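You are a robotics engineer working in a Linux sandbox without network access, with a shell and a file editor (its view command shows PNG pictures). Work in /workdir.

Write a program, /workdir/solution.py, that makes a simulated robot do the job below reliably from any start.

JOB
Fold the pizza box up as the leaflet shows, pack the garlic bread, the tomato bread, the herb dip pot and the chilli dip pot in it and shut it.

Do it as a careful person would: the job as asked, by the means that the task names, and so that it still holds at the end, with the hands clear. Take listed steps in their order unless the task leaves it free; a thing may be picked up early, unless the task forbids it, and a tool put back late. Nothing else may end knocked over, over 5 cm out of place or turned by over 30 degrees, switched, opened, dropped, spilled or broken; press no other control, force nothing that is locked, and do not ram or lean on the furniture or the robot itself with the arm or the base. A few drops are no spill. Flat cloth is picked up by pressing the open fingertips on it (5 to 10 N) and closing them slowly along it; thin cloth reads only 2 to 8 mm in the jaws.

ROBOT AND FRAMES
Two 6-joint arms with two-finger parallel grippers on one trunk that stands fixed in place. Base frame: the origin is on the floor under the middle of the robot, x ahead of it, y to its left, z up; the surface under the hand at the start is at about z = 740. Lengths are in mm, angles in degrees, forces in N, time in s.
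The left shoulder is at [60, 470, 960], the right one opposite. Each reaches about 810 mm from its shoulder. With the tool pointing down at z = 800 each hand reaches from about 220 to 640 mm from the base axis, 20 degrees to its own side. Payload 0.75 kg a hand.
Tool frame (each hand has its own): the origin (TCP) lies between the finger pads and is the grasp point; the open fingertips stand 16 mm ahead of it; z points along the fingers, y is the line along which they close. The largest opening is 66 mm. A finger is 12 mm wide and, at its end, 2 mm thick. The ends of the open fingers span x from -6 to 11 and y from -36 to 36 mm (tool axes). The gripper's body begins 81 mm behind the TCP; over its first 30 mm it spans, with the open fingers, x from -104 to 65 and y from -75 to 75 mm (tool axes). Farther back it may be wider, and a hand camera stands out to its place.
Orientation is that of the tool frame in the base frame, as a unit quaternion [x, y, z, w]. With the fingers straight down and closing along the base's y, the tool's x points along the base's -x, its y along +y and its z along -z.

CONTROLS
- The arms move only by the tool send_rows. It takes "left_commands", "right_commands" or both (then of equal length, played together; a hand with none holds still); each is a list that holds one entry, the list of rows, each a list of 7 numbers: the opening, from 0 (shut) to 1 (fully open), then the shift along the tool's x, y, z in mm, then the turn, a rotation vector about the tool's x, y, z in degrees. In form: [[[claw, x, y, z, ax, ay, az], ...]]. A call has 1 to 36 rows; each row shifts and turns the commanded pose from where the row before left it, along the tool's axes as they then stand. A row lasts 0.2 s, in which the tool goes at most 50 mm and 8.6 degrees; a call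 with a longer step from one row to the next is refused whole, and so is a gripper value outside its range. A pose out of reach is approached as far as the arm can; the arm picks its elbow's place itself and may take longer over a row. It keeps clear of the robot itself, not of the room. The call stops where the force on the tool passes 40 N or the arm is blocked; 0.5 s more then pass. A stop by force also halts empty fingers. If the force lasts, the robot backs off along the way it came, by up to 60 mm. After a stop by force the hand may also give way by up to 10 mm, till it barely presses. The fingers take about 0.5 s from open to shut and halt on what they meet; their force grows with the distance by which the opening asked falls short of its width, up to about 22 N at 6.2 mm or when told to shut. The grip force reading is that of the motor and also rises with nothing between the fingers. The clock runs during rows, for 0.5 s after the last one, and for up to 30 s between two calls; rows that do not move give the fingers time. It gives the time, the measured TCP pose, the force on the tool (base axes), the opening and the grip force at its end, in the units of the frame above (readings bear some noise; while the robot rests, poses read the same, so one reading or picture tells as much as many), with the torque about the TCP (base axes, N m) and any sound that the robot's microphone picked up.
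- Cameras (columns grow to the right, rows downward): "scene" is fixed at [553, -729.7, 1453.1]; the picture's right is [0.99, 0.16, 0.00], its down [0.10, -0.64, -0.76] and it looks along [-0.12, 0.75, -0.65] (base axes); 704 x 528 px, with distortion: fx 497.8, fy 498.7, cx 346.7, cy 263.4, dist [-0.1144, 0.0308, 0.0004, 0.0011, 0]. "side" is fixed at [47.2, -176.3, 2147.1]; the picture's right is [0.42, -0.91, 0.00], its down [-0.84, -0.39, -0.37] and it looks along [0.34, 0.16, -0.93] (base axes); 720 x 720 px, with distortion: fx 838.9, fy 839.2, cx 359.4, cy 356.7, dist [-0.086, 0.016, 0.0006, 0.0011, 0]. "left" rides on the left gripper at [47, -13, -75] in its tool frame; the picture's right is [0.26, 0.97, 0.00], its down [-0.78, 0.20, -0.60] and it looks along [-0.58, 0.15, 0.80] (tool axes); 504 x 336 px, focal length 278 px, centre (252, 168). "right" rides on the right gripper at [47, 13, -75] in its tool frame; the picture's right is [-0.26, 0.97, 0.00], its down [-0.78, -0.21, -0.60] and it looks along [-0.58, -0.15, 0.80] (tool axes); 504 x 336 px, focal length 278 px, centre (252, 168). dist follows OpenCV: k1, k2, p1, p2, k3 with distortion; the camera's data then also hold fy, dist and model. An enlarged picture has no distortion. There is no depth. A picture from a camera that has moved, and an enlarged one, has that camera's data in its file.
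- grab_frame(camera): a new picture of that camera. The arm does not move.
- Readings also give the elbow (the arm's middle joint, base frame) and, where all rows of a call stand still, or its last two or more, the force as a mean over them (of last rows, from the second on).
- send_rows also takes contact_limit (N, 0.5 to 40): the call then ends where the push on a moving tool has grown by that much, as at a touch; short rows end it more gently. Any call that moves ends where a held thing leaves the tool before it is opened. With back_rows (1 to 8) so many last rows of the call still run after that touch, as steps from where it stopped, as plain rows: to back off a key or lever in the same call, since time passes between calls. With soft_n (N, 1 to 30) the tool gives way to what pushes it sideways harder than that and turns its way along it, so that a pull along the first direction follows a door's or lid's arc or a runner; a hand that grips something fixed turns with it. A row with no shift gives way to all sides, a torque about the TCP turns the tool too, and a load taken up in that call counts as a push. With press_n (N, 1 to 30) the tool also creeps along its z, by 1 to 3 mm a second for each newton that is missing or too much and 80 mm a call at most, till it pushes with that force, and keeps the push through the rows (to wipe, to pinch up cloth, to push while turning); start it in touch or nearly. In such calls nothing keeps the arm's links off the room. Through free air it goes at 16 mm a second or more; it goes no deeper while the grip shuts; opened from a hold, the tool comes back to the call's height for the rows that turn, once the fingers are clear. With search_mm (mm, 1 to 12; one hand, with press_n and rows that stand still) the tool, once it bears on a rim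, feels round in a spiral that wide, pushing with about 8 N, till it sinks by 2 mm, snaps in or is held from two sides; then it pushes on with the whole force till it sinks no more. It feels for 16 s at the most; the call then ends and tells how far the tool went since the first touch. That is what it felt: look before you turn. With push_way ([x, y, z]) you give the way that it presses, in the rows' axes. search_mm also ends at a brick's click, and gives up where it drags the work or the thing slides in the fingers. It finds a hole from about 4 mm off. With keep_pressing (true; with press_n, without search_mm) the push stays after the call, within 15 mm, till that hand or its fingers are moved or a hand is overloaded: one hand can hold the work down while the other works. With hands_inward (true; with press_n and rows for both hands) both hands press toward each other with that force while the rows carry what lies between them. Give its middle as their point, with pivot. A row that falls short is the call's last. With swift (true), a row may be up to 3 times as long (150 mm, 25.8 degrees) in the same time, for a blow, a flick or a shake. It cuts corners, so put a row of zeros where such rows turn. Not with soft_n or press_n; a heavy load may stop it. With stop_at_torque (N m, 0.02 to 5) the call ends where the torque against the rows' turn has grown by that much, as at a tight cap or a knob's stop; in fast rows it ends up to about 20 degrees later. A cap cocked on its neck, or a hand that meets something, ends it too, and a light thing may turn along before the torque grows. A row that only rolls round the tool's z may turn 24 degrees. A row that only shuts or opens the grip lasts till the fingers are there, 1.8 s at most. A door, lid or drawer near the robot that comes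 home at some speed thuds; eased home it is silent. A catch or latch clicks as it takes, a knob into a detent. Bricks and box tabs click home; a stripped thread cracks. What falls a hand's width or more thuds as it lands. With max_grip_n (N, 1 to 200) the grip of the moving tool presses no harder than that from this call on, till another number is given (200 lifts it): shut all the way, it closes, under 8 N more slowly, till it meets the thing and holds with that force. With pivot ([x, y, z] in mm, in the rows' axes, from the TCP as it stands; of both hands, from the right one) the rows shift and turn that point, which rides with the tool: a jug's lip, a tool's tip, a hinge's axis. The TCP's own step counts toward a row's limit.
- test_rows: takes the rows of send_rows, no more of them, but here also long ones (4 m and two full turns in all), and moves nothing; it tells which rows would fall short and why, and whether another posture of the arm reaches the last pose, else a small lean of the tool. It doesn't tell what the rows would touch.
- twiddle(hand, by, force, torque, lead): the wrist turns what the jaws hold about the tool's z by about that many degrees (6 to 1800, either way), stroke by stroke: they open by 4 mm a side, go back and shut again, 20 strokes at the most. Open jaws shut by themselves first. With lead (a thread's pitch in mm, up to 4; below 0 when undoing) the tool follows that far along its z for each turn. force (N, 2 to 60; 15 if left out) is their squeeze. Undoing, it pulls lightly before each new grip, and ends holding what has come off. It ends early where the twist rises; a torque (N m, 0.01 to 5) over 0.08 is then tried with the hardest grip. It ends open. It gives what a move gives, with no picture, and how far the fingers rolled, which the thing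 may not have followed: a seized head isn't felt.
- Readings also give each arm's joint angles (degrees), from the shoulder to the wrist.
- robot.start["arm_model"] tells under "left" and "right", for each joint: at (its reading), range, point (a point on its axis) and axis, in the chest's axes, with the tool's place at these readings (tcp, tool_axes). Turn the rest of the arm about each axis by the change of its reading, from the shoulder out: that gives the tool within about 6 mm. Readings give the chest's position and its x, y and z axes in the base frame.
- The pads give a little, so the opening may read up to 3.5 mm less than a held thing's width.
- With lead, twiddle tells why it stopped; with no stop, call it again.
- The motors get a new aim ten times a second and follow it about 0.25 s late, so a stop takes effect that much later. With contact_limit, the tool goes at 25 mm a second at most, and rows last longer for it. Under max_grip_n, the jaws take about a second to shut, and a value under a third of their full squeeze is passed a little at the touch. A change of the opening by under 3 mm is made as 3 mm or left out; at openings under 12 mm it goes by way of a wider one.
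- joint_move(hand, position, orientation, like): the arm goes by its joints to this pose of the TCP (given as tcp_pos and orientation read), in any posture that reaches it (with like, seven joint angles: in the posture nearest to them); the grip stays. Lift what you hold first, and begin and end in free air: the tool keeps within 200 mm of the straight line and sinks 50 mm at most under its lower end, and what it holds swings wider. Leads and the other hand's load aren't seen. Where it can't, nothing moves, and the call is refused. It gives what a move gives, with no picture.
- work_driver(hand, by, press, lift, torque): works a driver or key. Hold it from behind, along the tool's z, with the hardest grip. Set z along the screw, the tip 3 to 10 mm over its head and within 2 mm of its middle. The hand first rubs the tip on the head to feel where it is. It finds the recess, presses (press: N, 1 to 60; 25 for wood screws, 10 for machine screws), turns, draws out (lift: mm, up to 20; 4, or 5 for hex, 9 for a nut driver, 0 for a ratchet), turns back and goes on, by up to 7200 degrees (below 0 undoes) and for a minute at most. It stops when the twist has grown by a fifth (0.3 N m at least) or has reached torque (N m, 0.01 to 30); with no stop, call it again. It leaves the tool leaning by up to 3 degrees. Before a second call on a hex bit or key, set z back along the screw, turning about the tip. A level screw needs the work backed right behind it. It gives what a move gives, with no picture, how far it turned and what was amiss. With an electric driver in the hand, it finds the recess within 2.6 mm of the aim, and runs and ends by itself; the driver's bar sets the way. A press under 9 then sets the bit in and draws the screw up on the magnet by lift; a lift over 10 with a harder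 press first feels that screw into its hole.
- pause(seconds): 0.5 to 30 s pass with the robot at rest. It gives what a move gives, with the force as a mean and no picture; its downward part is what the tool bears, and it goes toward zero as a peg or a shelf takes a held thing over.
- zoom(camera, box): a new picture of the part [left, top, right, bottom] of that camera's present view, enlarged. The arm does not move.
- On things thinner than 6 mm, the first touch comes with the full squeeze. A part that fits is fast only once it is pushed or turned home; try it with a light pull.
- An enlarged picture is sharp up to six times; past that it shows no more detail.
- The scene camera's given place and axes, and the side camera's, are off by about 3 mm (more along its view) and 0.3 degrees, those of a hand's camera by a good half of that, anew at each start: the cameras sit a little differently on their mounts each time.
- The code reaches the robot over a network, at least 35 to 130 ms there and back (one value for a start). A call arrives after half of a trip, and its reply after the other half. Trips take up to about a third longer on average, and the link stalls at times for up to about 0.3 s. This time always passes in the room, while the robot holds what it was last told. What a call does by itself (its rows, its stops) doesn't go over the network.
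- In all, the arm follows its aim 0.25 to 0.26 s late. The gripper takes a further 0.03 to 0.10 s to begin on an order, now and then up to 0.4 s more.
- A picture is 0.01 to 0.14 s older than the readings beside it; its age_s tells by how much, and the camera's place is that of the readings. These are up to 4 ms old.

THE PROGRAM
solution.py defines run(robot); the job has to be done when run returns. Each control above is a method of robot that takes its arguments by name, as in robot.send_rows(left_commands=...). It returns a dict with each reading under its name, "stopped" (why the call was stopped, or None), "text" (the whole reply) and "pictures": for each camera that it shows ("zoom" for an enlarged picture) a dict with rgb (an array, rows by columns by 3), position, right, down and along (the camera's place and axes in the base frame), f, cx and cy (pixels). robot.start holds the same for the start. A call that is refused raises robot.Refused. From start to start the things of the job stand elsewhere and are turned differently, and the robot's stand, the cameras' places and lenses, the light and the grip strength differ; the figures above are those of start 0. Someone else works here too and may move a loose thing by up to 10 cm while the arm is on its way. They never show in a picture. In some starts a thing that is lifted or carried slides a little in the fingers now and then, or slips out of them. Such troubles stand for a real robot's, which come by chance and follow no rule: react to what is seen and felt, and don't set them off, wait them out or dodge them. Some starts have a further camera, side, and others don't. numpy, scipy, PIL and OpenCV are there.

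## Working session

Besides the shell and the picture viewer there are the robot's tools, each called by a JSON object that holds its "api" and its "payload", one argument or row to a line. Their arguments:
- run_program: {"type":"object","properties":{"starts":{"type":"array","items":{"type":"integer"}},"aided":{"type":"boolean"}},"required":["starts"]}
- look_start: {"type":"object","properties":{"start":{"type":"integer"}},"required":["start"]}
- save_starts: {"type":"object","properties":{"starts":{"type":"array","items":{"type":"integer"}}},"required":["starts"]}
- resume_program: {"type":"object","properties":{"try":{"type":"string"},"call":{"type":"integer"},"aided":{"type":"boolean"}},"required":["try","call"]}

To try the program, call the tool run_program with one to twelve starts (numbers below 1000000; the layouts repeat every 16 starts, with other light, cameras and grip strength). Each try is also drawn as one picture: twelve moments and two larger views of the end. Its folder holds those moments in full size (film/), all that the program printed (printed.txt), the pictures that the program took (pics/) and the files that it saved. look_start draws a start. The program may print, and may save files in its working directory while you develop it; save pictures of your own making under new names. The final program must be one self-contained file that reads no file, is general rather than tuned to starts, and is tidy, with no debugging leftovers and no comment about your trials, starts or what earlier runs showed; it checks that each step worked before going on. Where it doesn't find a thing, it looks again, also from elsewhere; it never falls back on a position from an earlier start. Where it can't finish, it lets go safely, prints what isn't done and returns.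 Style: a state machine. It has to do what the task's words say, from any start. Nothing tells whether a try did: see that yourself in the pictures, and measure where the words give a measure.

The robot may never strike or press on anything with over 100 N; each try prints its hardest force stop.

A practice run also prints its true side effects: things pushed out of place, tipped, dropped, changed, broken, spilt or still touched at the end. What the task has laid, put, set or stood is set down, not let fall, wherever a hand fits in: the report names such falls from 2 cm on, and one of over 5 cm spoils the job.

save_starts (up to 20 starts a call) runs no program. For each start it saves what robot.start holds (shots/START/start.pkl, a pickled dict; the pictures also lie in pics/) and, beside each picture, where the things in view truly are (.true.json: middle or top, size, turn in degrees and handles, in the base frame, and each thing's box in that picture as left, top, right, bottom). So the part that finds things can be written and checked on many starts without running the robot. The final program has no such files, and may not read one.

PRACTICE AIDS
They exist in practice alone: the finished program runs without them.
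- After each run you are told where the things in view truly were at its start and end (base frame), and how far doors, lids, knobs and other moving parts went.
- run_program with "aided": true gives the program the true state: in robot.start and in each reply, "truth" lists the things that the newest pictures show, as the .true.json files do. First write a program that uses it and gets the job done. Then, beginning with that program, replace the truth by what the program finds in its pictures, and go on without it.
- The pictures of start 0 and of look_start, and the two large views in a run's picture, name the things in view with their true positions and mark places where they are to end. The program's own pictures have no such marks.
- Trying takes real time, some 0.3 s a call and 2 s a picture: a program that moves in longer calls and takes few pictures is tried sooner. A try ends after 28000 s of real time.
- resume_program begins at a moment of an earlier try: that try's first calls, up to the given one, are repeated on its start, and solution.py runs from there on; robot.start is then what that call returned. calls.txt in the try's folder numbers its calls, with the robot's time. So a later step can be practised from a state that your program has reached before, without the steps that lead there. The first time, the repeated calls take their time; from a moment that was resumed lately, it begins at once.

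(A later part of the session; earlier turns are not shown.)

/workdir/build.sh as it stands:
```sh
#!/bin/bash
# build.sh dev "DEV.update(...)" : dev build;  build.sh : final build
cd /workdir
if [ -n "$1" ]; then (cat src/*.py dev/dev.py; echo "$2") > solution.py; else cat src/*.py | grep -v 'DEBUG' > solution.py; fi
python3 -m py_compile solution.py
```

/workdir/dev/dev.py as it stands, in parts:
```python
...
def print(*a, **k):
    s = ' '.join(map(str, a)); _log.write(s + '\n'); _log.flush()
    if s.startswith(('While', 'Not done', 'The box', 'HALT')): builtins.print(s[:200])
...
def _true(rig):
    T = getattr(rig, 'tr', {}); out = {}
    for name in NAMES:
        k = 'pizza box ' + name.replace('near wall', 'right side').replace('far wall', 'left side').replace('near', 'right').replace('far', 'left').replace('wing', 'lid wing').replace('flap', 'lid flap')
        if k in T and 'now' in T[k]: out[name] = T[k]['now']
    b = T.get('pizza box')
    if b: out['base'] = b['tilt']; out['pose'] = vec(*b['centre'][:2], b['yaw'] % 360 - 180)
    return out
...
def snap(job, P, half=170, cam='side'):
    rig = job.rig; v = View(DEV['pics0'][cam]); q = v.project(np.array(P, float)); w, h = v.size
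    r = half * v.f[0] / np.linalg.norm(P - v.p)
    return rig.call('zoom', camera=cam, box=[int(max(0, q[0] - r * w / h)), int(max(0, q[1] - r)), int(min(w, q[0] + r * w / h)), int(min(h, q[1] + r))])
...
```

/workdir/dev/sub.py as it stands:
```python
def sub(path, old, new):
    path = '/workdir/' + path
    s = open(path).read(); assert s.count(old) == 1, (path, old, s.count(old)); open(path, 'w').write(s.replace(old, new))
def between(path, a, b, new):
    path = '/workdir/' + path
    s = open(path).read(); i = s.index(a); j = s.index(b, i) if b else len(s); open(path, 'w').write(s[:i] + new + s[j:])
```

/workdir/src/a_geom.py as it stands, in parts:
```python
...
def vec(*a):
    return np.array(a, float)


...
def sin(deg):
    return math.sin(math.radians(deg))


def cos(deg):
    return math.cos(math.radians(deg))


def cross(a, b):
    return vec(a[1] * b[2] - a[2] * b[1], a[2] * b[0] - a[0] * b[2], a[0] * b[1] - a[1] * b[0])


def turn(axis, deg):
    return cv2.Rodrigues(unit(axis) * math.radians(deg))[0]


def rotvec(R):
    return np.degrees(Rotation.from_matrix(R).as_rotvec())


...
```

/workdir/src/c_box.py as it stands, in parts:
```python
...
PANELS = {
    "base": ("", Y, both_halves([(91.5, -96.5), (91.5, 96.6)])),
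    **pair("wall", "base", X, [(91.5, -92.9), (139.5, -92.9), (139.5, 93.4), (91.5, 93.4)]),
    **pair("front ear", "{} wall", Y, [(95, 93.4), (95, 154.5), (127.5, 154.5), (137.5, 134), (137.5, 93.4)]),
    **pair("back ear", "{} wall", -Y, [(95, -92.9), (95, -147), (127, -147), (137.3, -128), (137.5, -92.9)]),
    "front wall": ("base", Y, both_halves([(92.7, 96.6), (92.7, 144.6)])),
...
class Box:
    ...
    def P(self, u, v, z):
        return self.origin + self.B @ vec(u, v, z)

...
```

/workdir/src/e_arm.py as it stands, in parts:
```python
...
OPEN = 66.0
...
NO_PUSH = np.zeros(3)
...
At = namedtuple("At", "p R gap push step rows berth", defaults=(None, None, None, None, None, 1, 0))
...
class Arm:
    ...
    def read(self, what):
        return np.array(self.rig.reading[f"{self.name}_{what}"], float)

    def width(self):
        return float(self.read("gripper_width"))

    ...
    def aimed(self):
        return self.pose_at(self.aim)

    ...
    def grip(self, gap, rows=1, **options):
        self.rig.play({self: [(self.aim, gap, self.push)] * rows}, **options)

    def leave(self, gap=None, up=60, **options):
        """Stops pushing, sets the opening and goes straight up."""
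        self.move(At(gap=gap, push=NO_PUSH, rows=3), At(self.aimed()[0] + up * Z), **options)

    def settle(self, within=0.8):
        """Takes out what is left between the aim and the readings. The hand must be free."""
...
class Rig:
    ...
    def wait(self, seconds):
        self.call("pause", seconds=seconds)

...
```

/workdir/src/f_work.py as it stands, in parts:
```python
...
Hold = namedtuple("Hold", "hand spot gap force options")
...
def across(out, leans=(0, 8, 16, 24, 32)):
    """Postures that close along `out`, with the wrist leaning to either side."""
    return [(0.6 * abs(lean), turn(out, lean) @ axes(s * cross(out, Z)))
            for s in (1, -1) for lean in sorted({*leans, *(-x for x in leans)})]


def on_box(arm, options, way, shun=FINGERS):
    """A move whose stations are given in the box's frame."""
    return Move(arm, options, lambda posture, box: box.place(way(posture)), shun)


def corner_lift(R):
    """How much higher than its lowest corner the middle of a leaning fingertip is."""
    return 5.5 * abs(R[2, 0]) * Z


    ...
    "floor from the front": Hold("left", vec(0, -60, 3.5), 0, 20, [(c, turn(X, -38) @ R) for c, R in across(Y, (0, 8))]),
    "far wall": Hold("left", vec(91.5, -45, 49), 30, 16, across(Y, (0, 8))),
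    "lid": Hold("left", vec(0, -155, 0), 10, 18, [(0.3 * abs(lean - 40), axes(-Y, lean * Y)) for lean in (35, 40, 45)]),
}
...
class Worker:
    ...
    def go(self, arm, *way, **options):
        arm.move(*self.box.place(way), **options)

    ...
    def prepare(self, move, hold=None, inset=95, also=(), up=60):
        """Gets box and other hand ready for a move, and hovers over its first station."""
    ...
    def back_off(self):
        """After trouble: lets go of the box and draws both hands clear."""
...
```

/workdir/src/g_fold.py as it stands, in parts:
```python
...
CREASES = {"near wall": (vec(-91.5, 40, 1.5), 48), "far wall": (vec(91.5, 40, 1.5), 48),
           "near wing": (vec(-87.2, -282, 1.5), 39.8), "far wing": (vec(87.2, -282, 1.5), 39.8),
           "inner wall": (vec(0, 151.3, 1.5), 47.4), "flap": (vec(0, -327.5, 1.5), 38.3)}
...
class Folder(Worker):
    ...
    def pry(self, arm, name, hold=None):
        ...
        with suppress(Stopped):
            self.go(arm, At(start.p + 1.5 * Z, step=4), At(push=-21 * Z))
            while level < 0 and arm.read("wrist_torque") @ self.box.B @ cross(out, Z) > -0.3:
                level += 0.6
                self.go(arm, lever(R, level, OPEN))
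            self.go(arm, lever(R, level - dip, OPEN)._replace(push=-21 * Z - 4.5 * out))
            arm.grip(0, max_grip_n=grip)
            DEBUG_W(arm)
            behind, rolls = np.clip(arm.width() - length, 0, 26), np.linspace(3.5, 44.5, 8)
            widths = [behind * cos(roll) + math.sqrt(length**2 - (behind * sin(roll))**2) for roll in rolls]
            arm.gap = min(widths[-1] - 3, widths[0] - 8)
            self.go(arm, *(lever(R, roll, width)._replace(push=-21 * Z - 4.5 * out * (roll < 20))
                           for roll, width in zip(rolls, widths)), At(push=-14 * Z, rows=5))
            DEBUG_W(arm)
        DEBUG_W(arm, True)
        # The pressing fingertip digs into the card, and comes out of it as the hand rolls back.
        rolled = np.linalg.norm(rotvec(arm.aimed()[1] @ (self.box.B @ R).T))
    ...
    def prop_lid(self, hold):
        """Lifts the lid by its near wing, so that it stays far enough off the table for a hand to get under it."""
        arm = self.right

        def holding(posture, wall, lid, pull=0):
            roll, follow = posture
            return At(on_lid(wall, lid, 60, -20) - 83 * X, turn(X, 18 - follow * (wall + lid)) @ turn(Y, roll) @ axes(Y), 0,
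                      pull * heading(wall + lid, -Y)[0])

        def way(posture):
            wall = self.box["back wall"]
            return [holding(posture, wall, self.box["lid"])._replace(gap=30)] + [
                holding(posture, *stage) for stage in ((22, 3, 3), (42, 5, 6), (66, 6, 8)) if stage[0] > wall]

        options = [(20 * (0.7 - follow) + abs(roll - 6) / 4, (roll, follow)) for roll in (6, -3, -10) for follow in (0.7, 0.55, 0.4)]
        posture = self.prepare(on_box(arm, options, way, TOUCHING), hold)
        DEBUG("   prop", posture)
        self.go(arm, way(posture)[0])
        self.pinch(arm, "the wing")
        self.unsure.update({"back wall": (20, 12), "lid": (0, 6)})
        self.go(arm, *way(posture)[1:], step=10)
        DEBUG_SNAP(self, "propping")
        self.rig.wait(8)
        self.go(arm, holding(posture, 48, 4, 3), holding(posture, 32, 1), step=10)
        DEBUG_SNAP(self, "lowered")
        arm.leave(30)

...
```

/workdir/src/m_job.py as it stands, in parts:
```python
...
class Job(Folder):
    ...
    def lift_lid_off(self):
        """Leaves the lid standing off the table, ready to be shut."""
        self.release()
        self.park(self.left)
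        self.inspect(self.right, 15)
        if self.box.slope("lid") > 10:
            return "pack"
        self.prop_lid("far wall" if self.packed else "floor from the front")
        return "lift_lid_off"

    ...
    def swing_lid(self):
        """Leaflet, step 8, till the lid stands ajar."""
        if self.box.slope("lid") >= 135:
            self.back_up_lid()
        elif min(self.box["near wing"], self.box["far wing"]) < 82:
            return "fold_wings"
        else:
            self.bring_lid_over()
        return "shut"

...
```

{"api": "resume_program", "payload": {
  "try": "114_start178",
  "call": 615,
  "aided": true
}}

```text
start 178: the program ran to its end; ended at 2738 s after 632 calls; force stops 0; side effects: none; picture: runs/124_start178/film.png
truly, at the start (base frame, mm): pizza box middle [411.0, 154.0, 741.0], turned 159.0 degrees; garlic bread middle [466.0, 466.0, 750.0], turned -105.0 degrees; pizza box inside top [410.0, 153.0, 743.0], turned 159.0 degrees; tomato bread middle [671.0, 419.0, 750.0], turned -102.0 degrees; herb dip pot middle [401.0, -296.0, 751.0], turned -76.0 degrees; chilli dip pot middle [588.0, -284.0, 751.0], turned -108.0 degrees; pizza box lid middle [328.0, -67.0, 741.0], turned to 0.0 degrees (shut 90.0, open 0.0); pizza box left lid wing middle [426.0, -107.0, 741.0], turned to 0.0 degrees (shut 90.0, open 0.0); pizza box back wall middle [369.0, 41.0, 741.0], turned to -0.0 degrees (shut 90.0, open 0.0); pizza box right lid wing middle [228.0, -33.0, 741.0], turned to 0.0 degrees (shut 90.0, open 0.0); pizza box lid flap middle [289.0, -171.0, 741.0], turned to 0.0 degrees (shut 90.0, open 0.0); pizza box left back ear middle [477.0, 1.0, 741.0], turned to 0.0 degrees (shut 90.0, open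 0.0); pizza box right back ear middle [261.0, 82.0, 741.0], turned to 0.0 degrees (shut 90.0, open 0.0); pizza box right front ear middle [346.0, 309.0, 741.0], turned to -0.0 degrees (shut 90.0, open 0.0); pizza box right side middle [303.0, 195.0, 741.0], turned to 0.0 degrees (shut 90.0, open 0.0); pizza box front wall middle [453.0, 267.0, 741.0], turned to -0.0 degrees (shut 90.0, open 0.0)
truly, at the end (base frame, mm): pizza box middle [429.0, 158.0, 741.0], turned -179.0 degrees; garlic bread middle [462.0, 189.0, 753.0], turned -178.0 degrees; tomato bread middle [392.0, 186.0, 753.0], turned 2.0 degrees; herb dip pot middle [465.0, 112.0, 754.0], turned -164.0 degrees; chilli dip pot middle [391.0, 107.0, 754.0], turned -107.0 degrees; pump barrel middle [355.0, -382.0, 794.0], turned -90.0 degrees; pump plunger middle [355.0, -438.0, 811.0], turned -90.0 degrees; pump barrel middle [355.0, -492.0, 794.0], turned -90.0 degrees; pump plunger middle [355.0, -548.0, 811.0], turned -90.0 degrees; pizza box wall top middle [427.0, 252.0, 790.0], turned to 85.0 degrees (shut 90.0, open 0.0); pizza box right front ear middle [365.0, 251.0, 766.0], turned to 89.6 degrees (shut 90.0, open 0.0); pizza box front wall middle [427.0, 255.0, 766.0], turned to 89.4 degrees (shut 90.0, open 0.0); sauce jar middle [520.0, -545.0, 780.0], turned -93.0 degrees; pump lid middle [511.0, -416.0, 768.0], turned -86.0 degrees; pizza box inner wall middle [427.0, 248.0, 766.0], turned to 94.1 degrees (shut 90.0, open 0.0); pizza box lid flap middle [427.0, 244.0, 763.0], turned to 86.3 degrees (shut 90.0, open 0.0)
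truly, parts that move: pizza box lid turns from 90 (shut) to 0 (open) degrees: 0 at the start, -10.3 to 93.7 on the way, 93.7 at the end; pizza box left lid wing turns from 90 (shut) to 0 (open) degrees: 0 at the start, 0 to 102.8 on the way, 102 at the end; pizza box back wall turns from 90 (shut) to 0 (open) degrees: -0 at the start, -0.1 to 90.7 on the way, 88.4 at the end; pizza box right lid wing turns from 90 (shut) to 0 (open) degrees: 0 at the start, 0 to 172 on the way, 98.6 at the end; pizza box lid flap turns from 90 (shut) to 0 (open) degrees: 0 at the start, 0 to 125.4 on the way, 86.3 at the end; pizza box left back ear turns from 90 (shut) to 0 (open) degrees: 0 at the start, 0 to 94.1 on the way, 90.7 at the end; pizza box right back ear turns from 90 (shut) to 0 (open) degrees: 0 at the start, 0 to 94.2 on the way, 90.7 at the end; pizza box right front ear turns from 90 (shut) to 0 (open) degrees: -0 at the start, -0 to 90.3 on the way, 89.6 at the end
HALT
```

```bash
cd /workdir && cat $(ls -d runs/*_start178 | tail -1)/log.txt | cut -c1-150
```

```text
resume 114_start178 615
== fold_wings 615
   posture right 11 0
  look 617 r 1.00/30 [421.6 124.   -0.3] err [-4.4 -7.  -0.3] 
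   w 59.5 46.2 46.2
  look 634 r 0.98/218 [421.  124.1  -0.1] err [-5.  -6.9 -0.1] nWg 0/0
== fold_wings 634
   posture right 11 0
  look 636 r 1.00/30 [421.3 124.2  -0.3] err [-4.7 -6.8 -0.3] 
   w 56.4 43.7 43.7
  look 653 r 0.97/219 [420.9 124.   -0. ] err [-4.1 -7.  -0. ] nWg 0/0
== fold_wings 653
   posture right 11 0
  look 655 r 1.00/30 [421.1 124.1  -0.2] err [-3.9 -6.9 -0.2] 
   w 58.9 47.1 47.1
  look 672 r 0.97/222 [420.7 123.9  -0. ] err [-4.3 -7.1 -0. ] nWg 0/0
== fold_wings 672
   posture right 11 0
  look 674 r 1.00/30 [421.  124.1  -0.1] err [-4.  -6.9 -0.1] 
   w 55.2 45.0 45.0
  look 690 r 0.98/223 [420.4 124.2   0.1] err [-4.6 -6.8  0.1] nWg 1/1
== fold_wings 690
   posture right 11 0
  look 692 r 1.00/29 [420.8 124.3  -0. ] err [-4.2 -6.7 -0. ] 
   w 56.7 42.8 42.8
  look 708 r 0.98/204 [419.2 125.4   1.2] err [-4.8 -6.6  0.2] nWg 5/5
== fold_wings 708
   posture right 10 0
  look 710 r 1.00/22 [419.2 125.6   1.1] err [-4.8 -6.4  0.1] 
   w 59.8 46.8 46.8
  look 727 r 0.97/207 [418.9 125.3   1.3] err [-5.1 -6.7 -0.7] nWg 24/24
== fold_wings 727
  look 729 r 1.00/20 [419.3 125.1   1.1] err [-3.7 -6.9 -0.9] 
   w 2.2
  look 740 r 0.96/213 [419.3 125.4   1.2] err [-4.7 -6.6  0.2] nWg 62/60
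== fold_wings 740
  look 742 r 1.00/26 [419.1 125.5   1.1] err [-4.9 -6.5  0.1] 
   miss [-4.4 -7.8 -5.8] F [-2.3  1.9  7.8]
  look 750 r 0.98/254 [418.9 125.1   1.2] err [-5.1 -6.9  0.2] nWg 103/99
== fold_wings 750
  look 752 r 0.98/54 [418.6 125.4   1.2] err [-5.4 -6.6  0.2] 
   w 2.2
  look 762 r 0.98/277 [418.9 125.2   1.2] err [-4.1 -6.8 -0.8] flap 79/74
== fold_wings 762
== lift_lid_off 762
  look 766 r 0.96/319 [418.3 125.3   1.3] err [-4.7 -6.7 -0.7] BW 2/2 lid -2/-1
  look 771 r 0.98/139 [418.4 125.6   1.3] err [-4.6 -6.4 -0.7] 
   prop (-10, 0.4)
   pinch the wing 2.5
  snap 777 propping [423. 132.   2.] tip 0 fW 89 FW 89 IW 88 BW 72 lid -10 flap 74
  snap 781 lowered [423. 132.   2.] tip 0 fW 89 FW 89 IW 88 BW 28 lid 9 flap 74
== lift_lid_off 782
  look 786 r 0.88/232 [418.3 125.7   1.3] err [-4.7 -6.3 -0.7] BW 20/21 lid 1/-1 nWg 101/85
== pack 786
  thing 789 garl 464,460,163 s0.95 ([466.0, 466.0, 750.0], -105.0, 0)
  thing 791 garl 464,460,165 s0.91 ([466.0, 466.0, 750.0], -105.0, 0)
  thing 796 garl 463,460,165 s0.72 ([466.0, 466.0, 750.0], -105.0, 0)
   w 42.5
  look 800 r 0.95/247 [418.1 124.4   1.2] err [-4.9 -7.6 -0.8] 
   w 39.7
  look 812 l 0.74/109 [418.1 125.9   1.4] err [-4.9 -6.1 -0.6] 
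  thing 813 garl 451,151,94 s0.78 ([456.0, 158.0, 753.0], -178.0, 0)
== pack 813
  thing 815 toma 669,411,166 s0.94 ([671.0, 419.0, 750.0], -102.0, 0)
  thing 817 toma 668,411,169 s0.89 ([671.0, 419.0, 750.0], -102.0, 0)
  thing 822 toma 668,412,167 s0.71 ([671.0, 419.0, 750.0], -102.0, 0)
   w 42.2
  look 826 r 0.96/274 [418.3 125.8   1.3] err [-4.7 -6.2 -0.7] 
   w 39.4
  look 836 l 0.94/106 [418.4 126.    1.4] err [-4.6 -6.  -0.6] 
  thing 837 toma 382,145,92 s0.86 ([386.0, 154.0, 753.0], 3.0, 0)
== pack 837
  thing 840 herb 394,-300,0 s0.90 ([401.0, -296.0, 751.0], -76.0, 0)
slide [418.4 126.    1.4] to [375. 110.   0.]
  look 843 l 0.98/55 [418.7 126.7   1.5] err [-4.3 -5.3 -0.5] 
   pinch the front wall 8.7
  look 851 l 0.94/94 [372.9 108.6   1.2] err [-4.1 -6.4  0.2] 
   posture right 10 13
  thing 854 herb 393,-300,0 s0.88 ([401.0, -296.0, 751.0], -76.0, 0)
  thing 859 herb 394,-300,0 s0.84 ([401.0, -296.0, 751.0], -76.0, 0)
   w 49.3
  look 863 l 0.97/96 [372.6 108.1   1.2] err [-4.4 -6.9  0.2] 
   w 49.0
  look 875 r 0.96/149 [372.9 107.7   0.9] err [-5.1 -6.3 -0.1] 
  thing 876 herb 409,65,0 s0.71 ([414.0, 64.0, 754.0], -166.0, 0)
== pack 876
  thing 878 chil 580,-290,0 s0.87 ([588.0, -284.0, 751.0], -108.0, 0)
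  thing 880 chil 582,-288,0 s0.88 ([588.0, -284.0, 751.0], -108.0, 0)
  thing 885 chil 582,-288,0 s0.83 ([588.0, -284.0, 751.0], -108.0, 0)
   w 49.3
  look 889 l 0.96/94 [373.2 106.2   0.9] err [-4.8 -7.8 -0.1] 
   w 49.3
  look 901 r 1.00/201 [372.9 107.3   0.9] err [-4.1 -6.7 -0.1] 
  thing 902 chil 337,58,0 s0.83 ([342.0, 59.0, 754.0], -107.0, 0)
== pack 902
904 packed [377. 114.   1.] nW 89 fW 89 nBE 89 fBE 84 WT 90 BW 18 lid -1 nWg 85 fWg 102 flap 74
== swing_lid 904
== fold_wings 904
  look 909 r 0.76/19 [367.3 108.9   1.8] err [-9.7 -5.1  0.8] tip 6/0
   miss [-7.5 -8.  -4.7] F [-1.4 -2.  10.5]
  look 917 r 0.99/252 [372.6 106.9   0.9] err [-4.4 -7.1 -0.1] nWg 106/103
== fold_wings 917
== lift_lid_off 917
  look 921 r 0.98/319 [372.6 107.3   0.9] err [-4.4 -6.7 -0.1] BW 0/0 lid -0/-0 flap 79/74
  look 926 r 0.98/191 [372.6 107.7   0.8] err [-4.4 -6.3 -0.2] flap 79/74
   prop (-3, 0.4)
   pinch the wing 2.2
  snap 932 propping [383. 123.  -4.] tip 7 fW 91 WT 90 BW 60 lid -4 fWg 102 flap 74
  snap 936 lowered [379. 119.  -1.] tip 3 fW 89 WT 90 IW 89 BW 23 lid 6 fWg 102 flap 74
== lift_lid_off 937
  look 941 r 0.85/259 [374.6 111.1  -1.5] err [-5.4 -5.9 -0.5] BW 6/7 lid -1/-1 nWg 106/89
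  look 946 r 0.98/170 [372.9 110.2  -1.3] err [-7.1 -7.8 -0.3] nWg 106/89
   prop (6, 0.4)
   pinch the wing 2.2
  STOP 950 send_rows right hand out of reach, approached as far as the arm can: row 13 (row 13: the arm would meet the other arm; short by 8.0 mm and 
trouble right hand out of reach, approached as far as the arm can: row 13 (row 13: the arm would meet the other arm; short by 8.0 mm and 1.0 degrees)
  look 966 * 0.96/686 [379.4 116.7  -1.7] err [-4.6 -6.3 -0.7] BW 4/2 lid -4/-2
== lift_lid_off 966
  look 968 r 0.98/282 [379.4 116.3  -1.6] err [-4.6 -6.7 -0.6] 
  look 973 r 0.97/175 [379.7 116.3  -1.7] err [-4.3 -6.7 -0.7] 
   prop (-3, 0.4)
   pinch the wing 2.2
  snap 979 propping [388. 131.  -6.] tip 8 fW 92 WT 90 BW 63 lid -3 fWg 102 flap 73
  snap 983 lowered [385. 126.  -3.] tip 2 fW 89 WT 90 IW 89 BW 27 lid 7 fWg 102 flap 73
== lift_lid_off 984
  look 988 r 0.99/273 [380.3 119.7  -3.4] err [-4.7 -5.3 -0.4] BW 7/8 lid 1/-1
   posture right 10 8
  look 993 r 0.98/160 [380.4 119.5  -3.7] err [-4.6 -6.5 -0.7] 
   prop (-3, 0.4)
   pinch the wing 2.2
  snap 999 propping [388. 133.  -7.] tip 7 fW 92 WT 90 BW 64 lid -4 fWg 102 flap 73
  snap 1003 lowered [385. 131.  -6.] tip 3 fW 89 WT 90 IW 89 BW 26 lid 7 fWg 102 flap 73
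== lift_lid_off 1004
  look 1008 r 0.96/263 [380.6 125.2  -6.1] err [-4.4 -5.8 -0.1] BW 9/10 lid -0/-1
slide [380.6 125.2  -6.1] to [375. 125.   0.]
  look 1011 l 0.96/48 [380.9 125.8  -6. ] err [-4.1 -5.2 -0. ] 
   pinch the front wall 8.7
  look 1019 l 0.97/100 [372.  121.8  -0.3] err [-5.  -7.2 -0.3] 
  look 1023 r 0.98/166 [371.6 122.3  -0.5] err [-4.4 -6.7 -0.5] 
   prop (-3, 0.4)
   pinch the wing 2.2
  snap 1029 propping [379. 135.  -4.] tip 7 fW 92 WT 89 BW 64 lid -4 fWg 102 flap 73
  snap 1033 lowered [376. 132.  -2.] tip 1 fW 89 WT 89 IW 90 BW 28 lid 8 fWg 102 flap 73
== lift_lid_off 1034
  look 1038 r 0.97/293 [372.1 125.7  -2. ] err [-4.9 -5.3  0. ] BW 8/11 lid 1/-1
   posture right 9 8
  look 1043 r 0.99/155 [372.4 125.2  -2.1] err [-4.6 -5.8 -0.1] 
   prop (-3, 0.4)
   pinch the wing 2.2
  snap 1049 propping [382. 141.  -7.] tip 9 fW 92 WT 89 BW 61 lid -4 fWg 102 flap 73
  snap 1053 lowered [378. 136.  -4.] tip 3 fW 89 WT 89 IW 90 BW 26 lid 7 fWg 102 flap 73
== lift_lid_off 1054
  look 1058 r 0.96/293 [373.6 128.5  -4.2] err [-4.4 -6.5 -0.2] BW 10/11 lid -0/-1
slide [373.6 128.5  -4.2] to [375. 125.   0.]
  look 1061 l 0.94/34 [373.8 129.9  -4.3] err [-4.2 -5.1 -0.3] 
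   pinch the front wall 8.7
  look 1069 l 0.98/94 [372.4 120.8  -0.4] err [-4.6 -6.2 -0.4] 
  look 1073 r 0.98/163 [372.1 121.   -0.6] err [-4.9 -7.  -0.6] 
   prop (-3, 0.4)
   pinch the wing 2.2
  snap 1079 propping [379. 136.  -5.] tip 8 fW 92 WT 88 BW 64 lid -3 fWg 102 flap 73
  snap 1083 lowered [377. 133.  -3.] tip 2 fW 89 WT 88 IW 91 BW 26 lid 8 fWg 102 flap 73
== lift_lid_off 1084
  look 1088 r 0.96/299 [372.9 126.9  -3.3] err [-4.1 -6.1 -0.3] BW 8/10 lid 0/-1
slide [372.9 126.9  -3.3] to [375. 125.   0.]
  look 1091 l 0.98/40 [373.1 127.5  -3.4] err [-3.9 -5.5 -0.4] 
   pinch the front wall 8.7
  look 1099 l 0.99/135 [372.  124.3  -0.5] err [-4.  -5.7 -0.5] 
  look 1103 r 0.98/170 [371.6 123.8  -0.4] err [-4.4 -6.2 -0.4] 
   prop (-3, 0.4)
   pinch the wing 2.2
  snap 1109 propping [382. 142.  -6.] tip 9 fW 92 WT 88 BW 59 lid -5 fWg 102 flap 73
  snap 1113 lowered [375. 134.  -2.] tip 2 fW 89 WT 88 IW 92 BW 26 lid 6 fWg 102 flap 73
== lift_lid_off 1114
  look 1118 r 0.96/266 [373.2 126.3  -2.1] err [-4.8 -6.7 -0.1] BW 10/10 lid -0/-1
   posture right 10 8
  look 1123 r 0.99/165 [373.3 126.3  -2.2] err [-4.7 -6.7 -0.2] 
   prop (-3, 0.4)
   pinch the wing 2.2
  snap 1129 propping [381. 140.  -6.] tip 8 fW 92 WT 88 BW 63 lid -3 fWg 102 flap 73
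  snap 1133 lowered [379. 138.  -5.] tip 3 fW 89 WT 88 IW 92 BW 24 lid 6 fWg 102 flap 73
== lift_lid_off 1134
  look 1138 r 0.95/292 [375.7 131.2  -5.2] err [-4.3 -5.8 -0.2] BW 11/11 lid -1/-1
slide [375.7 131.2  -5.2] to [375. 125.   0.]
  look 1141 l 0.95/39 [376.2 132.   -5.1] err [-3.8 -5.  -0.1] 
   pinch the front wall 8.7
  look 1149 l 0.98/94 [370.8 120.1  -0.2] err [-5.2 -6.9 -0.2] 
  look 1153 r 0.98/164 [370.9 120.8  -0.4] err [-4.1 -6.2 -0.4] 
   prop (-3, 0.4)
   pinch the wing 2.2
  snap 1159 propping [379. 136.  -5.] tip 8 fW 92 WT 87 BW 62 lid -3 fWg 102 flap 73
  snap 1163 lowered [376. 132.  -3.] tip 2 fW 89 WT 87 IW 92 BW 26 lid 7 fWg 102 flap 73
== lift_lid_off 1164
  look 1168 r 0.96/294 [371.5 125.9  -2.9] err [-4.5 -6.1  0.1] BW 10/11 lid -1/-1
slide [371.5 125.9  -2.9] to [375. 125.   0.]
  look 1171 l 0.94/51 [371.6 127.   -3.1] err [-4.4 -5.  -0.1] 
   pinch the front wall 8.7
  look 1179 l 0.91/100 [372.4 121.9  -1. ] err [-4.6 -6.1  0. ] 
  look 1183 r 0.98/186 [371.8 122.   -1.2] err [-5.2 -6.  -0.2] 
   prop (-3, 0.4)
   pinch the wing 2.2
  snap 1189 propping [379. 133.  -4.] tip 6 fW 91 WT 86 BW 65 lid -4 fWg 102 flap 73
  snap 1193 lowered [379. 133.  -4.] tip 2 fW 89 WT 86 IW 93 BW 26 lid 7 fWg 102 flap 73
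== lift_lid_off 1194
  look 1198 r 0.97/293 [374.4 127.   -3.8] err [-4.6 -5.   0.2] BW 12/12 lid -2/-1
== pack 1198
== swing_lid 1198
slide [374.4 127.   -3.8] to [420. 155.   0.]
  look 1201 l 0.96/48 [374.9 126.9  -3.9] err [-4.1 -5.1  0.1] 
   pinch the front wall 8.7
  look 1209 l 0.97/98 [418.1 151.2  -0.5] err [-3.9 -7.8 -0.5] 
  look 1211 l 0.94/29 [418.6 153.1  -0.6] err [-3.4 -5.9 -0.6] 
   pinch the front wall 8.7
  snap 1221 wall up [424. 158.   0.] tip 0 FW 90 WT 86 IW 95 BW 90 lid 18 fWg 102
  snap 1228 ajar [429. 158.   1.] tip 0 FW 89 WT 85 IW 94 BW 91 lid 60 flap 73
== shut 1228
  look 1230 l 0.93/111 [425.3 152.    0.5] err [-3.7 -6.  -0.5] BW 91/91 lid 61/61
1233 tuck [430. 158.   1.] nFE 90 fFE 90 nBE 89 fBE 89 FW 89 WT 85 IW 94 BW 87 lid 85 flap 122 | p[ 2.5 60.4 62.2] d[2.5 0.1 0.9] w34.1 F[1. 1. 3.]
  snap 1239 let go [429. 158.   1.] tip 0 FW 89 WT 85 IW 94 BW 88 lid 94 fWg 102 flap 86
  look 1242 l 0.92/198 [423.1 162.6   0.7] err [-5.9  4.6 -0.3] BW 87 lid 91/94 flap 122/86
== shut 1242
== check 1242
  look 1246 r 0.90/270 [421.4 151.    0.6] err [-7.6 -7.  -0.4] BW 87/88 lid 91/94 flap 122/86
HALT
```

```bash
cd /workdir && python3 - <<'E'
exec(open('dev/sub.py').read())
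sub('src/f_work.py', '''    "far wall": Hold("left", vec(91.5, -45, 49), 30, 16, across(Y, (0, 8))),
''', '''    "floor between the things": Hold("left", vec(0, -25, 3.5), 0, 24, [(0, turn(X, -34) @ R) for _, R in across(Y, (0,))]),
''')
sub('src/m_job.py', 'self.prop_lid("far wall" if', 'self.prop_lid("floor between the things" if')
sub('src/m_job.py', '''        elif min(self.box["near wing"], self.box["far wing"]) < 82:
            return "fold_wings"
        else:
''', '''        elif min(self.box["near wing"], self.box["far wing"]) < (86 if self.tries["lid"] else 75):
            return "fold_wings"
        else:
            self.tries["lid"] += 1
''')
sub('src/g_fold.py', '''self.unsure.update({"back wall": (20, 12), "lid": (0, 6)})
        self.go(arm, *way(posture)[1:], step=10)''', '''self.unsure.update({"back wall": (20, 12), "lid": (0, 6), "near wing": (92, 8)})
        self.go(arm, *way(posture)[1:], step=10)''')
E
cat > /tmp/exp1.py <<'E'
def pry_x(self, arm, name, hold, grip=17, down=21, inward=4.5, span=61.5, wait=0, dip=0, rolls=np.linspace(3.5, 44.5, 8), split=None):
    (crease, length), out = CREASES[name], PANELS[name][1]; G = min(span + 4.5, OPEN)
    def lever(R, roll, width):
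        T = turn(cross(out, Z), roll)
        return At(crease + (length - span) * out + 1.5 * Z + corner_lift(R) + T @ out * width / 2, T @ R, None)
    def way(R):
        last = lever(R, 12, G)
        pressing = [lever(R, *stage)._replace(push=-21 * Z) for stage in ((-2.6, G), (22, 58), (44, 40))]
        return pressing + [last._replace(p=last.p + 60 * Z)]
    def say():
        snap(self, self.box.P(*(crease + 10 * out)), 60, 'scene'); return _true(self.rig)
    R = self.prepare(on_box(arm, across(out), way), hold)
    start, level = lever(R, -4, G), -4
    self.go(arm, At(start.p + 7 * Z, start.R, G))
    arm.settle(); a = w = None
    with suppress(Stopped):
        self.go(arm, At(start.p + 1.5 * Z, step=4), At(push=-down * Z))
        while level < 0 and arm.read("wrist_torque") @ self.box.B @ cross(out, Z) > -0.3:
            level += 0.6
            self.go(arm, lever(R, level, G))
        self.go(arm, lever(R, level - dip, G)._replace(push=-down * Z - inward * out))
        arm.grip(0, max_grip_n=grip); w = (round(level, 1), arm.width(), float(arm.read('finger_force')))
        if wait: self.rig.wait(wait)
        behind = np.clip(arm.width() - length, 0, 26)
        widths = [behind * cos(roll) + math.sqrt(length**2 - (behind * sin(roll))**2) for roll in rolls]
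        arm.gap = min(widths[-1] - 3, widths[0] - 8)
        S = [lever(R, roll, width)._replace(push=-down * Z - inward * out * (roll < 20)) for roll, width in zip(rolls, widths)]
        if split: self.go(arm, *S[:split]); w += (arm.width(),)
        self.go(arm, *S[split or 0:], At(push=-14 * Z, rows=5)); a = say().get(name)
    try:
        rolled = np.linalg.norm(rotvec(arm.aimed()[1] @ (self.box.B @ R).T))
        self.go(arm, At(gap=min(arm.width() + 8, OPEN), push=-4 * Z, rows=4),
                *(lever(R, roll, G)._replace(gap=OPEN, push=NO_PUSH, rows=3) for roll in (30, 12) if roll < rolled), max_grip_n=200)
        arm.leave(OPEN)
    except Stopped: self.back_off()
    T = say()
    print('RES', w, 'top', a, 'rest', T.get(name)); return T.get(name)
SLOW = np.r_[np.arange(0, 14, 1.5), 16, 20, 25, 30, 35, 40, 44.5]
E
./build.sh dev "$(cat /tmp/exp1.py)
def exp(job):
    for rep in range(4):
        if pry_x(job, job.right, 'near wing', 'lid', rolls=SLOW) > 3: break
DEV.update(resume=('114_start178',615), exp=exp)"
```

```text
(no output)
```

{"api": "resume_program", "payload": {
  "try": "114_start178",
  "call": 615,
  "aided": true
}}

```text
start 178: the program ran to its end; ended at 1412 s after 35 calls; force stops 0; side effects: pizza lid is still touched; picture: runs/125_start178/film.png
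truly, at the start (base frame, mm): pizza box middle [411.0, 154.0, 741.0], turned 159.0 degrees; garlic bread middle [466.0, 466.0, 750.0], turned -105.0 degrees; pizza box inside top [410.0, 153.0, 743.0], turned 159.0 degrees; tomato bread middle [671.0, 419.0, 750.0], turned -102.0 degrees; herb dip pot middle [401.0, -296.0, 751.0], turned -76.0 degrees; chilli dip pot middle [588.0, -284.0, 751.0], turned -108.0 degrees; pizza box lid middle [328.0, -67.0, 741.0], turned to 0.0 degrees (shut 90.0, open 0.0); pizza box left lid wing middle [426.0, -107.0, 741.0], turned to 0.0 degrees (shut 90.0, open 0.0); pizza box back wall middle [369.0, 41.0, 741.0], turned to -0.0 degrees (shut 90.0, open 0.0); pizza box right lid wing middle [228.0, -33.0, 741.0], turned to 0.0 degrees (shut 90.0, open 0.0); pizza box lid flap middle [289.0, -171.0, 741.0], turned to 0.0 degrees (shut 90.0, open 0.0); pizza box left back ear middle [477.0, 1.0, 741.0], turned to 0.0 degrees (shut 90.0, open 0.0); pizza box right back ear middle [261.0, 82.0, 741.0], turned to 0.0 degrees (shut 90.0, open 0.0); pizza box right front ear middle [346.0, 309.0, 741.0], turned to -0.0 degrees (shut 90.0, open 0.0); pizza box right side middle [303.0, 195.0, 741.0], turned to 0.0 degrees (shut 90.0, open 0.0); pizza box front wall middle [453.0, 267.0, 741.0], turned to -0.0 degrees (shut 90.0, open 0.0)
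truly, at the end (base frame, mm): pizza box middle [425.0, 132.0, 744.0], turned -179.0 degrees; garlic bread middle [466.0, 466.0, 750.0], turned -105.0 degrees; pizza box inside top [425.0, 130.0, 746.0], turned -179.0 degrees; tomato bread middle [671.0, 419.0, 750.0], turned -102.0 degrees; herb dip pot middle [401.0, -296.0, 751.0], turned -76.0 degrees; chilli dip pot middle [588.0, -284.0, 751.0], turned -108.0 degrees; pizza box back wall middle [427.0, 11.0, 741.0], turned to 1.5 degrees (shut 90.0, open 0.0); pizza box lid middle [428.0, -104.0, 741.0], turned to 0.1 degrees (shut 90.0, open 0.0); pizza box left back ear middle [491.0, 38.0, 766.0], turned to 89.0 degrees (shut 90.0, open 0.0); pizza box right back ear middle [362.0, 37.0, 766.0], turned to 89.1 degrees (shut 90.0, open 0.0); pizza box right lid wing middle [324.0, -108.0, 751.0], turned to 29.4 degrees (shut 90.0, open 0.0); pizza box left lid wing middle [511.0, -107.0, 760.0], turned to 102.7 degrees (shut 90.0, open 0.0); pizza box lid flap middle [429.0, -213.0, 751.0], turned to 29.8 degrees (shut 90.0, open 0.0); pizza box left side middle [517.0, 132.0, 768.0], turned to 89.4 degrees (shut 90.0, open 0.0); pizza box right side middle [334.0, 130.0, 768.0], turned to 89.5 degrees (shut 90.0, open 0.0); pump barrel middle [355.0, -382.0, 794.0], turned -90.0 degrees
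truly, parts that move: pizza box lid turns from 90 (shut) to 0 (open) degrees: 0 at the start, 0 to 0.2 on the way, 0.1 at the end; pizza box left lid wing turns from 90 (shut) to 0 (open) degrees: 0 at the start, 0 to 102.8 on the way, 102.7 at the end; pizza box back wall turns from 90 (shut) to 0 (open) degrees: -0 at the start, -0 to 1.6 on the way, 1.5 at the end; pizza box right lid wing turns from 90 (shut) to 0 (open) degrees: 0 at the start, 0 to 29.4 on the way, 29.4 at the end; pizza box lid flap turns from 90 (shut) to 0 (open) degrees: 0 at the start, 0 to 29.9 on the way, 29.8 at the end; pizza box left back ear turns from 90 (shut) to 0 (open) degrees: 0 at the start, 0 to 89.1 on the way, 89 at the end; pizza box right back ear turns from 90 (shut) to 0 (open) degrees: 0 at the start, 0 to 89.1 on the way, 89.1 at the end; pizza box right front ear turns from 90 (shut) to 0 (open) degrees: -0 at the start, -0 to -0 on the way, -0 at the end
HALT
```

```bash
cd /workdir && grep 'RES\|STOP' $(ls -d runs/*_start178 | tail -1)/log.txt | sed 's/np.float64//' | cut -c1-120
```

```text
RES (-2.2, 58.3, 14.7) top 1.4 rest 1.4
RES (-2.2, 57.7, 14.7) top 29.4 rest 29.4
```

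```bash
cd /workdir && python3 - <<'E'
exec(open('dev/sub.py').read())
sub('src/g_fold.py', "np.clip(arm.width() - length, 0, 26), np.linspace(3.5, 44.5, 8)", "np.clip(arm.width() - length, 0, 26), np.r_[0:14:1.5, 16, 20:45:4.9]")
E
python3 -c "
import numpy as np; print(np.r_[0:14:1.5, 16, 20:45:4.9])"
./build.sh dev "
def exp(job):
    def go(state, until):
        for _ in range(22):
            if state == until: break
            print('==', state, job.rig.n)
            try: state = getattr(job, state)()
            except Trouble as t: print('trouble', t); job.recover()
    go('fold_wings', 'swing_lid')
    tell(job, 'packed', None, (0, -50, 30), 200, ('side', 'scene'))
    job.box = job.box.folded({'near wing': 74})
    go('swing_lid', 'done')
DEV.update(resume=('114_start178',615), exp=exp)"
```

```text
[ 0.   1.5  3.   4.5  6.   7.5  9.  10.5 12.  13.5 16.  20.  24.9 29.8
 34.7 39.6 44.5]
```

{"api": "resume_program", "payload": {
  "try": "114_start178",
  "call": 615,
  "aided": true
}}

```text
start 178: the program ran to its end; ended at 2435 s after 498 calls; force stops 0; side effects: none; picture: runs/126_start178/film.png
truly, at the start (base frame, mm): pizza box middle [411.0, 154.0, 741.0], turned 159.0 degrees; garlic bread middle [466.0, 466.0, 750.0], turned -105.0 degrees; pizza box inside top [410.0, 153.0, 743.0], turned 159.0 degrees; tomato bread middle [671.0, 419.0, 750.0], turned -102.0 degrees; herb dip pot middle [401.0, -296.0, 751.0], turned -76.0 degrees; chilli dip pot middle [588.0, -284.0, 751.0], turned -108.0 degrees; pizza box lid middle [328.0, -67.0, 741.0], turned to 0.0 degrees (shut 90.0, open 0.0); pizza box left lid wing middle [426.0, -107.0, 741.0], turned to 0.0 degrees (shut 90.0, open 0.0); pizza box back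 wall middle [369.0, 41.0, 741.0], turned to -0.0 degrees (shut 90.0, open 0.0); pizza box right lid wing middle [228.0, -33.0, 741.0], turned to 0.0 degrees (shut 90.0, open 0.0); pizza box lid flap middle [289.0, -171.0, 741.0], turned to 0.0 degrees (shut 90.0, open 0.0); pizza box left back ear middle [477.0, 1.0, 741.0], turned to 0.0 degrees (shut 90.0, open 0.0); pizza box right back ear middle [261.0, 82.0, 741.0], turned to 0.0 degrees (shut 90.0, open 0.0); pizza box right front ear middle [346.0, 309.0, 741.0], turned to -0.0 degrees (shut 90.0, open 0.0); pizza box right side middle [303.0, 195.0, 741.0], turned to 0.0 degrees (shut 90.0, open 0.0); pizza box front wall middle [453.0, 267.0, 741.0], turned to -0.0 degrees (shut 90.0, open 0.0)
truly, at the end (base frame, mm): pizza box middle [390.0, 115.0, 741.0], turned -179.0 degrees; garlic bread middle [422.0, 140.0, 753.0], turned -179.0 degrees; pizza box inside top [390.0, 113.0, 743.0], turned -179.0 degrees; tomato bread middle [352.0, 138.0, 753.0], turned 3.0 degrees; herb dip pot middle [427.0, 67.0, 754.0], turned -166.0 degrees; chilli dip pot middle [358.0, 62.0, 754.0], turned -107.0 degrees; pump barrel middle [355.0, -382.0, 794.0], turned -90.0 degrees; pump plunger middle [355.0, -438.0, 811.0], turned -90.0 degrees; pump barrel middle [355.0, -492.0, 794.0], turned -90.0 degrees; pump plunger middle [355.0, -548.0, 811.0], turned -90.0 degrees; pizza box wall top middle [387.0, 208.0, 790.0], turned to 90.2 degrees (shut 90.0, open 0.0); sauce jar middle [520.0, -545.0, 780.0], turned -93.0 degrees; pump lid middle [511.0, -416.0, 768.0], turned -86.0 degrees; pizza box lid flap middle [397.0, -219.0, 760.0], turned to 73.6 degrees (shut 90.0, open 0.0); pizza box front wall middle [387.0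, 211.0, 766.0], turned to 89.4 degrees (shut 90.0, open 0.0); pizza box inner wall middle [388.0, 204.0, 766.0], turned to 88.9 degrees (shut 90.0, open 0.0)
truly, parts that move: pizza box lid turns from 90 (shut) to 0 (open) degrees: 0 at the start, -10.5 to 11.5 on the way, -0.4 at the end; pizza box left lid wing turns from 90 (shut) to 0 (open) degrees: 0 at the start, 0 to 102.8 on the way, 102.5 at the end; pizza box back wall turns from 90 (shut) to 0 (open) degrees: -0 at the start, -0.1 to 71.3 on the way, 0.3 at the end; pizza box right lid wing turns from 90 (shut) to 0 (open) degrees: 0 at the start, 0 to 170.9 on the way, 92 at the end; pizza box lid flap turns from 90 (shut) to 0 (open) degrees: 0 at the start, 0 to 125.6 on the way, 73.6 at the end; pizza box left back ear turns from 90 (shut) to 0 (open) degrees: 0 at the start, 0 to 89.1 on the way, 88.8 at the end; pizza box right back ear turns from 90 (shut) to 0 (open) degrees: 0 at the start, 0 to 89.1 on the way, 88.9 at the end; pizza box right front ear turns from 90 (shut) to 0 (open) degrees: -0 at the start, -0 to 89.6 on the way, 89.6 at the end
HALT
```

```bash
cd /workdir && cat $(ls -d runs/*_start178 | tail -1)/log.txt | grep -v 'thing\|pinch\|posture' | sed 's/\[[^]]*\] err//' | cut -c1-110 | awk '!/look/ || /Wg|BW/'
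```

```text
resume 114_start178 615
== fold_wings 615
   w 58.9 45.9 45.9
  look 633 r 0.97/224  [-5.  -7.1 -0.1] nWg 0/0
== fold_wings 633
   w 55.5 45.6 45.6
  look 651 r 0.97/226  [-5.3 -7.3 -0.2] nWg 0/0
== fold_wings 651
   w 49.9 37.5 37.5
  look 670 r 0.96/219  [-4.  -6.8  0.1] nWg 4/5
== fold_wings 670
   w 57.4 44.6 44.6
  look 687 r 0.97/209  [-4.5 -6.3  0.2] nWg 26/26
== fold_wings 687
   w 2.2
  look 700 r 0.97/211  [-4.5 -7.2 -0.6] nWg 62/60
== fold_wings 700
   miss [-1.5 -6.2 -6.5] F [-1.   0.9  7.8]
  look 710 r 0.97/241  [-4.3 -7.2 -0.6] nWg 103/102
== fold_wings 710
   w 2.2
== fold_wings 724
== lift_lid_off 724
  look 728 r 0.97/332  [-5.3 -7.1 -0.7] BW 3/2 lid -2/-1
   prop (-10, 0.4)
  snap 739 propping [426. 132.   1.] tip 0 fW 89 FW 89 IW 88 BW 71 lid -10 flap 74
  snap 743 lowered [425. 133.   1.] tip 0 fW 89 FW 89 IW 88 BW 26 lid 11 flap 74
== lift_lid_off 744
  look 748 r 0.96/244  [-4.8 -6.5 -0.7] BW 18/20 lid 1/-2 nWg 93/92
== pack 748
   w 42.5
   w 40.0
== pack 774
   w 42.5
   w 39.4
== pack 799
slide [420.9 127.    0.3] to [387. 110.   0.]
   w 49.9
   w 49.9
== pack 838
   w 49.9
   w 49.6
== pack 864
866 packed [389. 115.   1.] nW 89 fW 89 nBE 89 fBE 89 WT 90 BW 17 lid -2 nWg 92 fWg 102 flap 74
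== swing_lid 866
== fold_wings 866
  look 871 r 0.33/7  [ 0.6 -4.9  1.4] tip 6/0 nWg 74/92
  look 885 * 0.91/628  [-4.8 -6.8  0. ] BW 1/0 lid -1/-0
== fold_wings 885
== lift_lid_off 885
trouble there is no place for the box that suits the next move
== lift_lid_off 897
trouble there is no place for the box that suits the next move
== lift_lid_off 909
trouble there is no place for the box that suits the next move
== lift_lid_off 921
trouble there is no place for the box that suits the next move
== lift_lid_off 933
trouble there is no place for the box that suits the next move
== lift_lid_off 945
trouble there is no place for the box that suits the next move
== lift_lid_off 957
trouble there is no place for the box that suits the next move
== lift_lid_off 969
trouble there is no place for the box that suits the next move
== lift_lid_off 981
trouble there is no place for the box that suits the next move
== lift_lid_off 993
trouble there is no place for the box that suits the next move
== lift_lid_off 1005
trouble there is no place for the box that suits the next move
== lift_lid_off 1017
trouble there is no place for the box that suits the next move
== lift_lid_off 1029
trouble there is no place for the box that suits the next move
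== lift_lid_off 1041
trouble there is no place for the box that suits the next move
== lift_lid_off 1053
trouble there is no place for the box that suits the next move
== lift_lid_off 1065
trouble there is no place for the box that suits the next move
== lift_lid_off 1077
trouble there is no place for the box that suits the next move
== lift_lid_off 1089
trouble there is no place for the box that suits the next move
== lift_lid_off 1101
trouble there is no place for the box that suits the next move
HALT
```

```bash
cd /workdir && python3 - <<'E'
exec(open('dev/sub.py').read())
sub('src/f_work.py', '''24, [(0, turn(X, -34) @ R) for _, R in across(Y, (0,))]),''', '''24, [(0, turn(X, -20) @ R) for _, R in across(Y, (0, 8))]),''')
E
ls runs/126_start178/state_* 2>/dev/null | head -3; grep -n '^ *8[0-9][0-9]\b' runs/126_start178/calls.txt | head -2; tail -1 runs/126_start178/calls.txt | cut -c1-80; cat dev/dry.py | head -40
```

```text
800:800 1748.0 s send_rows
801:801 1750.1 s send_rows
1113 2434.9 s send_rows
"""dry run of the planning from a saved state: dry.py run call [until]"""
import sys, os, glob, time
os.makedirs('/tmp/dry', exist_ok=True); os.chdir('/tmp/dry')
__name__ = 'devmod'
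for f in sorted(glob.glob('/workdir/src/*.py')) + ['/workdir/dev/dev.py']: exec(compile(open(f).read(), f, 'exec'))
def print(*a, **k): builtins.print(*a)
DEV.update(resume=(sys.argv[1], int(sys.argv[2])), until=(sys.argv[3:] or [None])[0], max_trouble=0)
class Robot:
    class Refused(Exception): pass
    start = dict(time_s=0)
def call(self, control, **kw):
    self.n += 1
    if control == 'send_rows':
        for k, v in kw.items():
            if k.endswith('commands'):
                rows = np.array(v[0]); assert len(rows) <= 36 and np.linalg.norm(rows[:, 1:4], axis=1).max() <= 50 and np.linalg.norm(rows[:, 4:], axis=1).max() <= 8.6
        self.reading['time_s'] += 0.2 * len(rows) + 0.5
    return dict(stopped=None, text='')
Rig.call = call
Arm.joints = lambda self: self.aim
def width(self):
    st = [f.name for f in traceback.extract_stack()]
    return self.gap if self.gap > 0 else 45 if 'pack' in st and 'slide_box' not in st else 60 if 'pry' in st else 8
Arm.width = width
Arm.read = lambda self, what: np.zeros(3)
def look(self, arm, leeway=4):
    self.rig.n += 1; self.box = self.box.folded({k: v[0] for k, v in self.unsure.items()}); self.unsure = {}
Worker.look = look
Job.find_thing = lambda self, *a: 0
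_tabs = Folder.press_tabs_home
Folder.press_tabs_home = lambda self: _tabs(self) or self.unsure.update({"front wall": (88, 4), "wall top": (86, 4), "inner wall": (94, 6)})
DEBUG_TELL = DEBUG_SNAP = DEBUG_MISS = DEBUG_W = lambda *a: None
def DEBUG_STATE(job, state):
    print(f"== {state} @{job.rig.n} t={job.rig.reading['time_s']:.0f} cpu={time.time() - DEV['t0']:.0f}", job.box.state[:3])
    if state == DEV['until']: raise _Halt
if os.environ.get('EXTRA'): exec(open(os.environ['EXTRA']).read())
run(Robot())
```

```bash
cd /workdir && ./build.sh dev "DEV.update(resume=('114_start183',668), max_trouble=6)"
```

```text
(no output)
```

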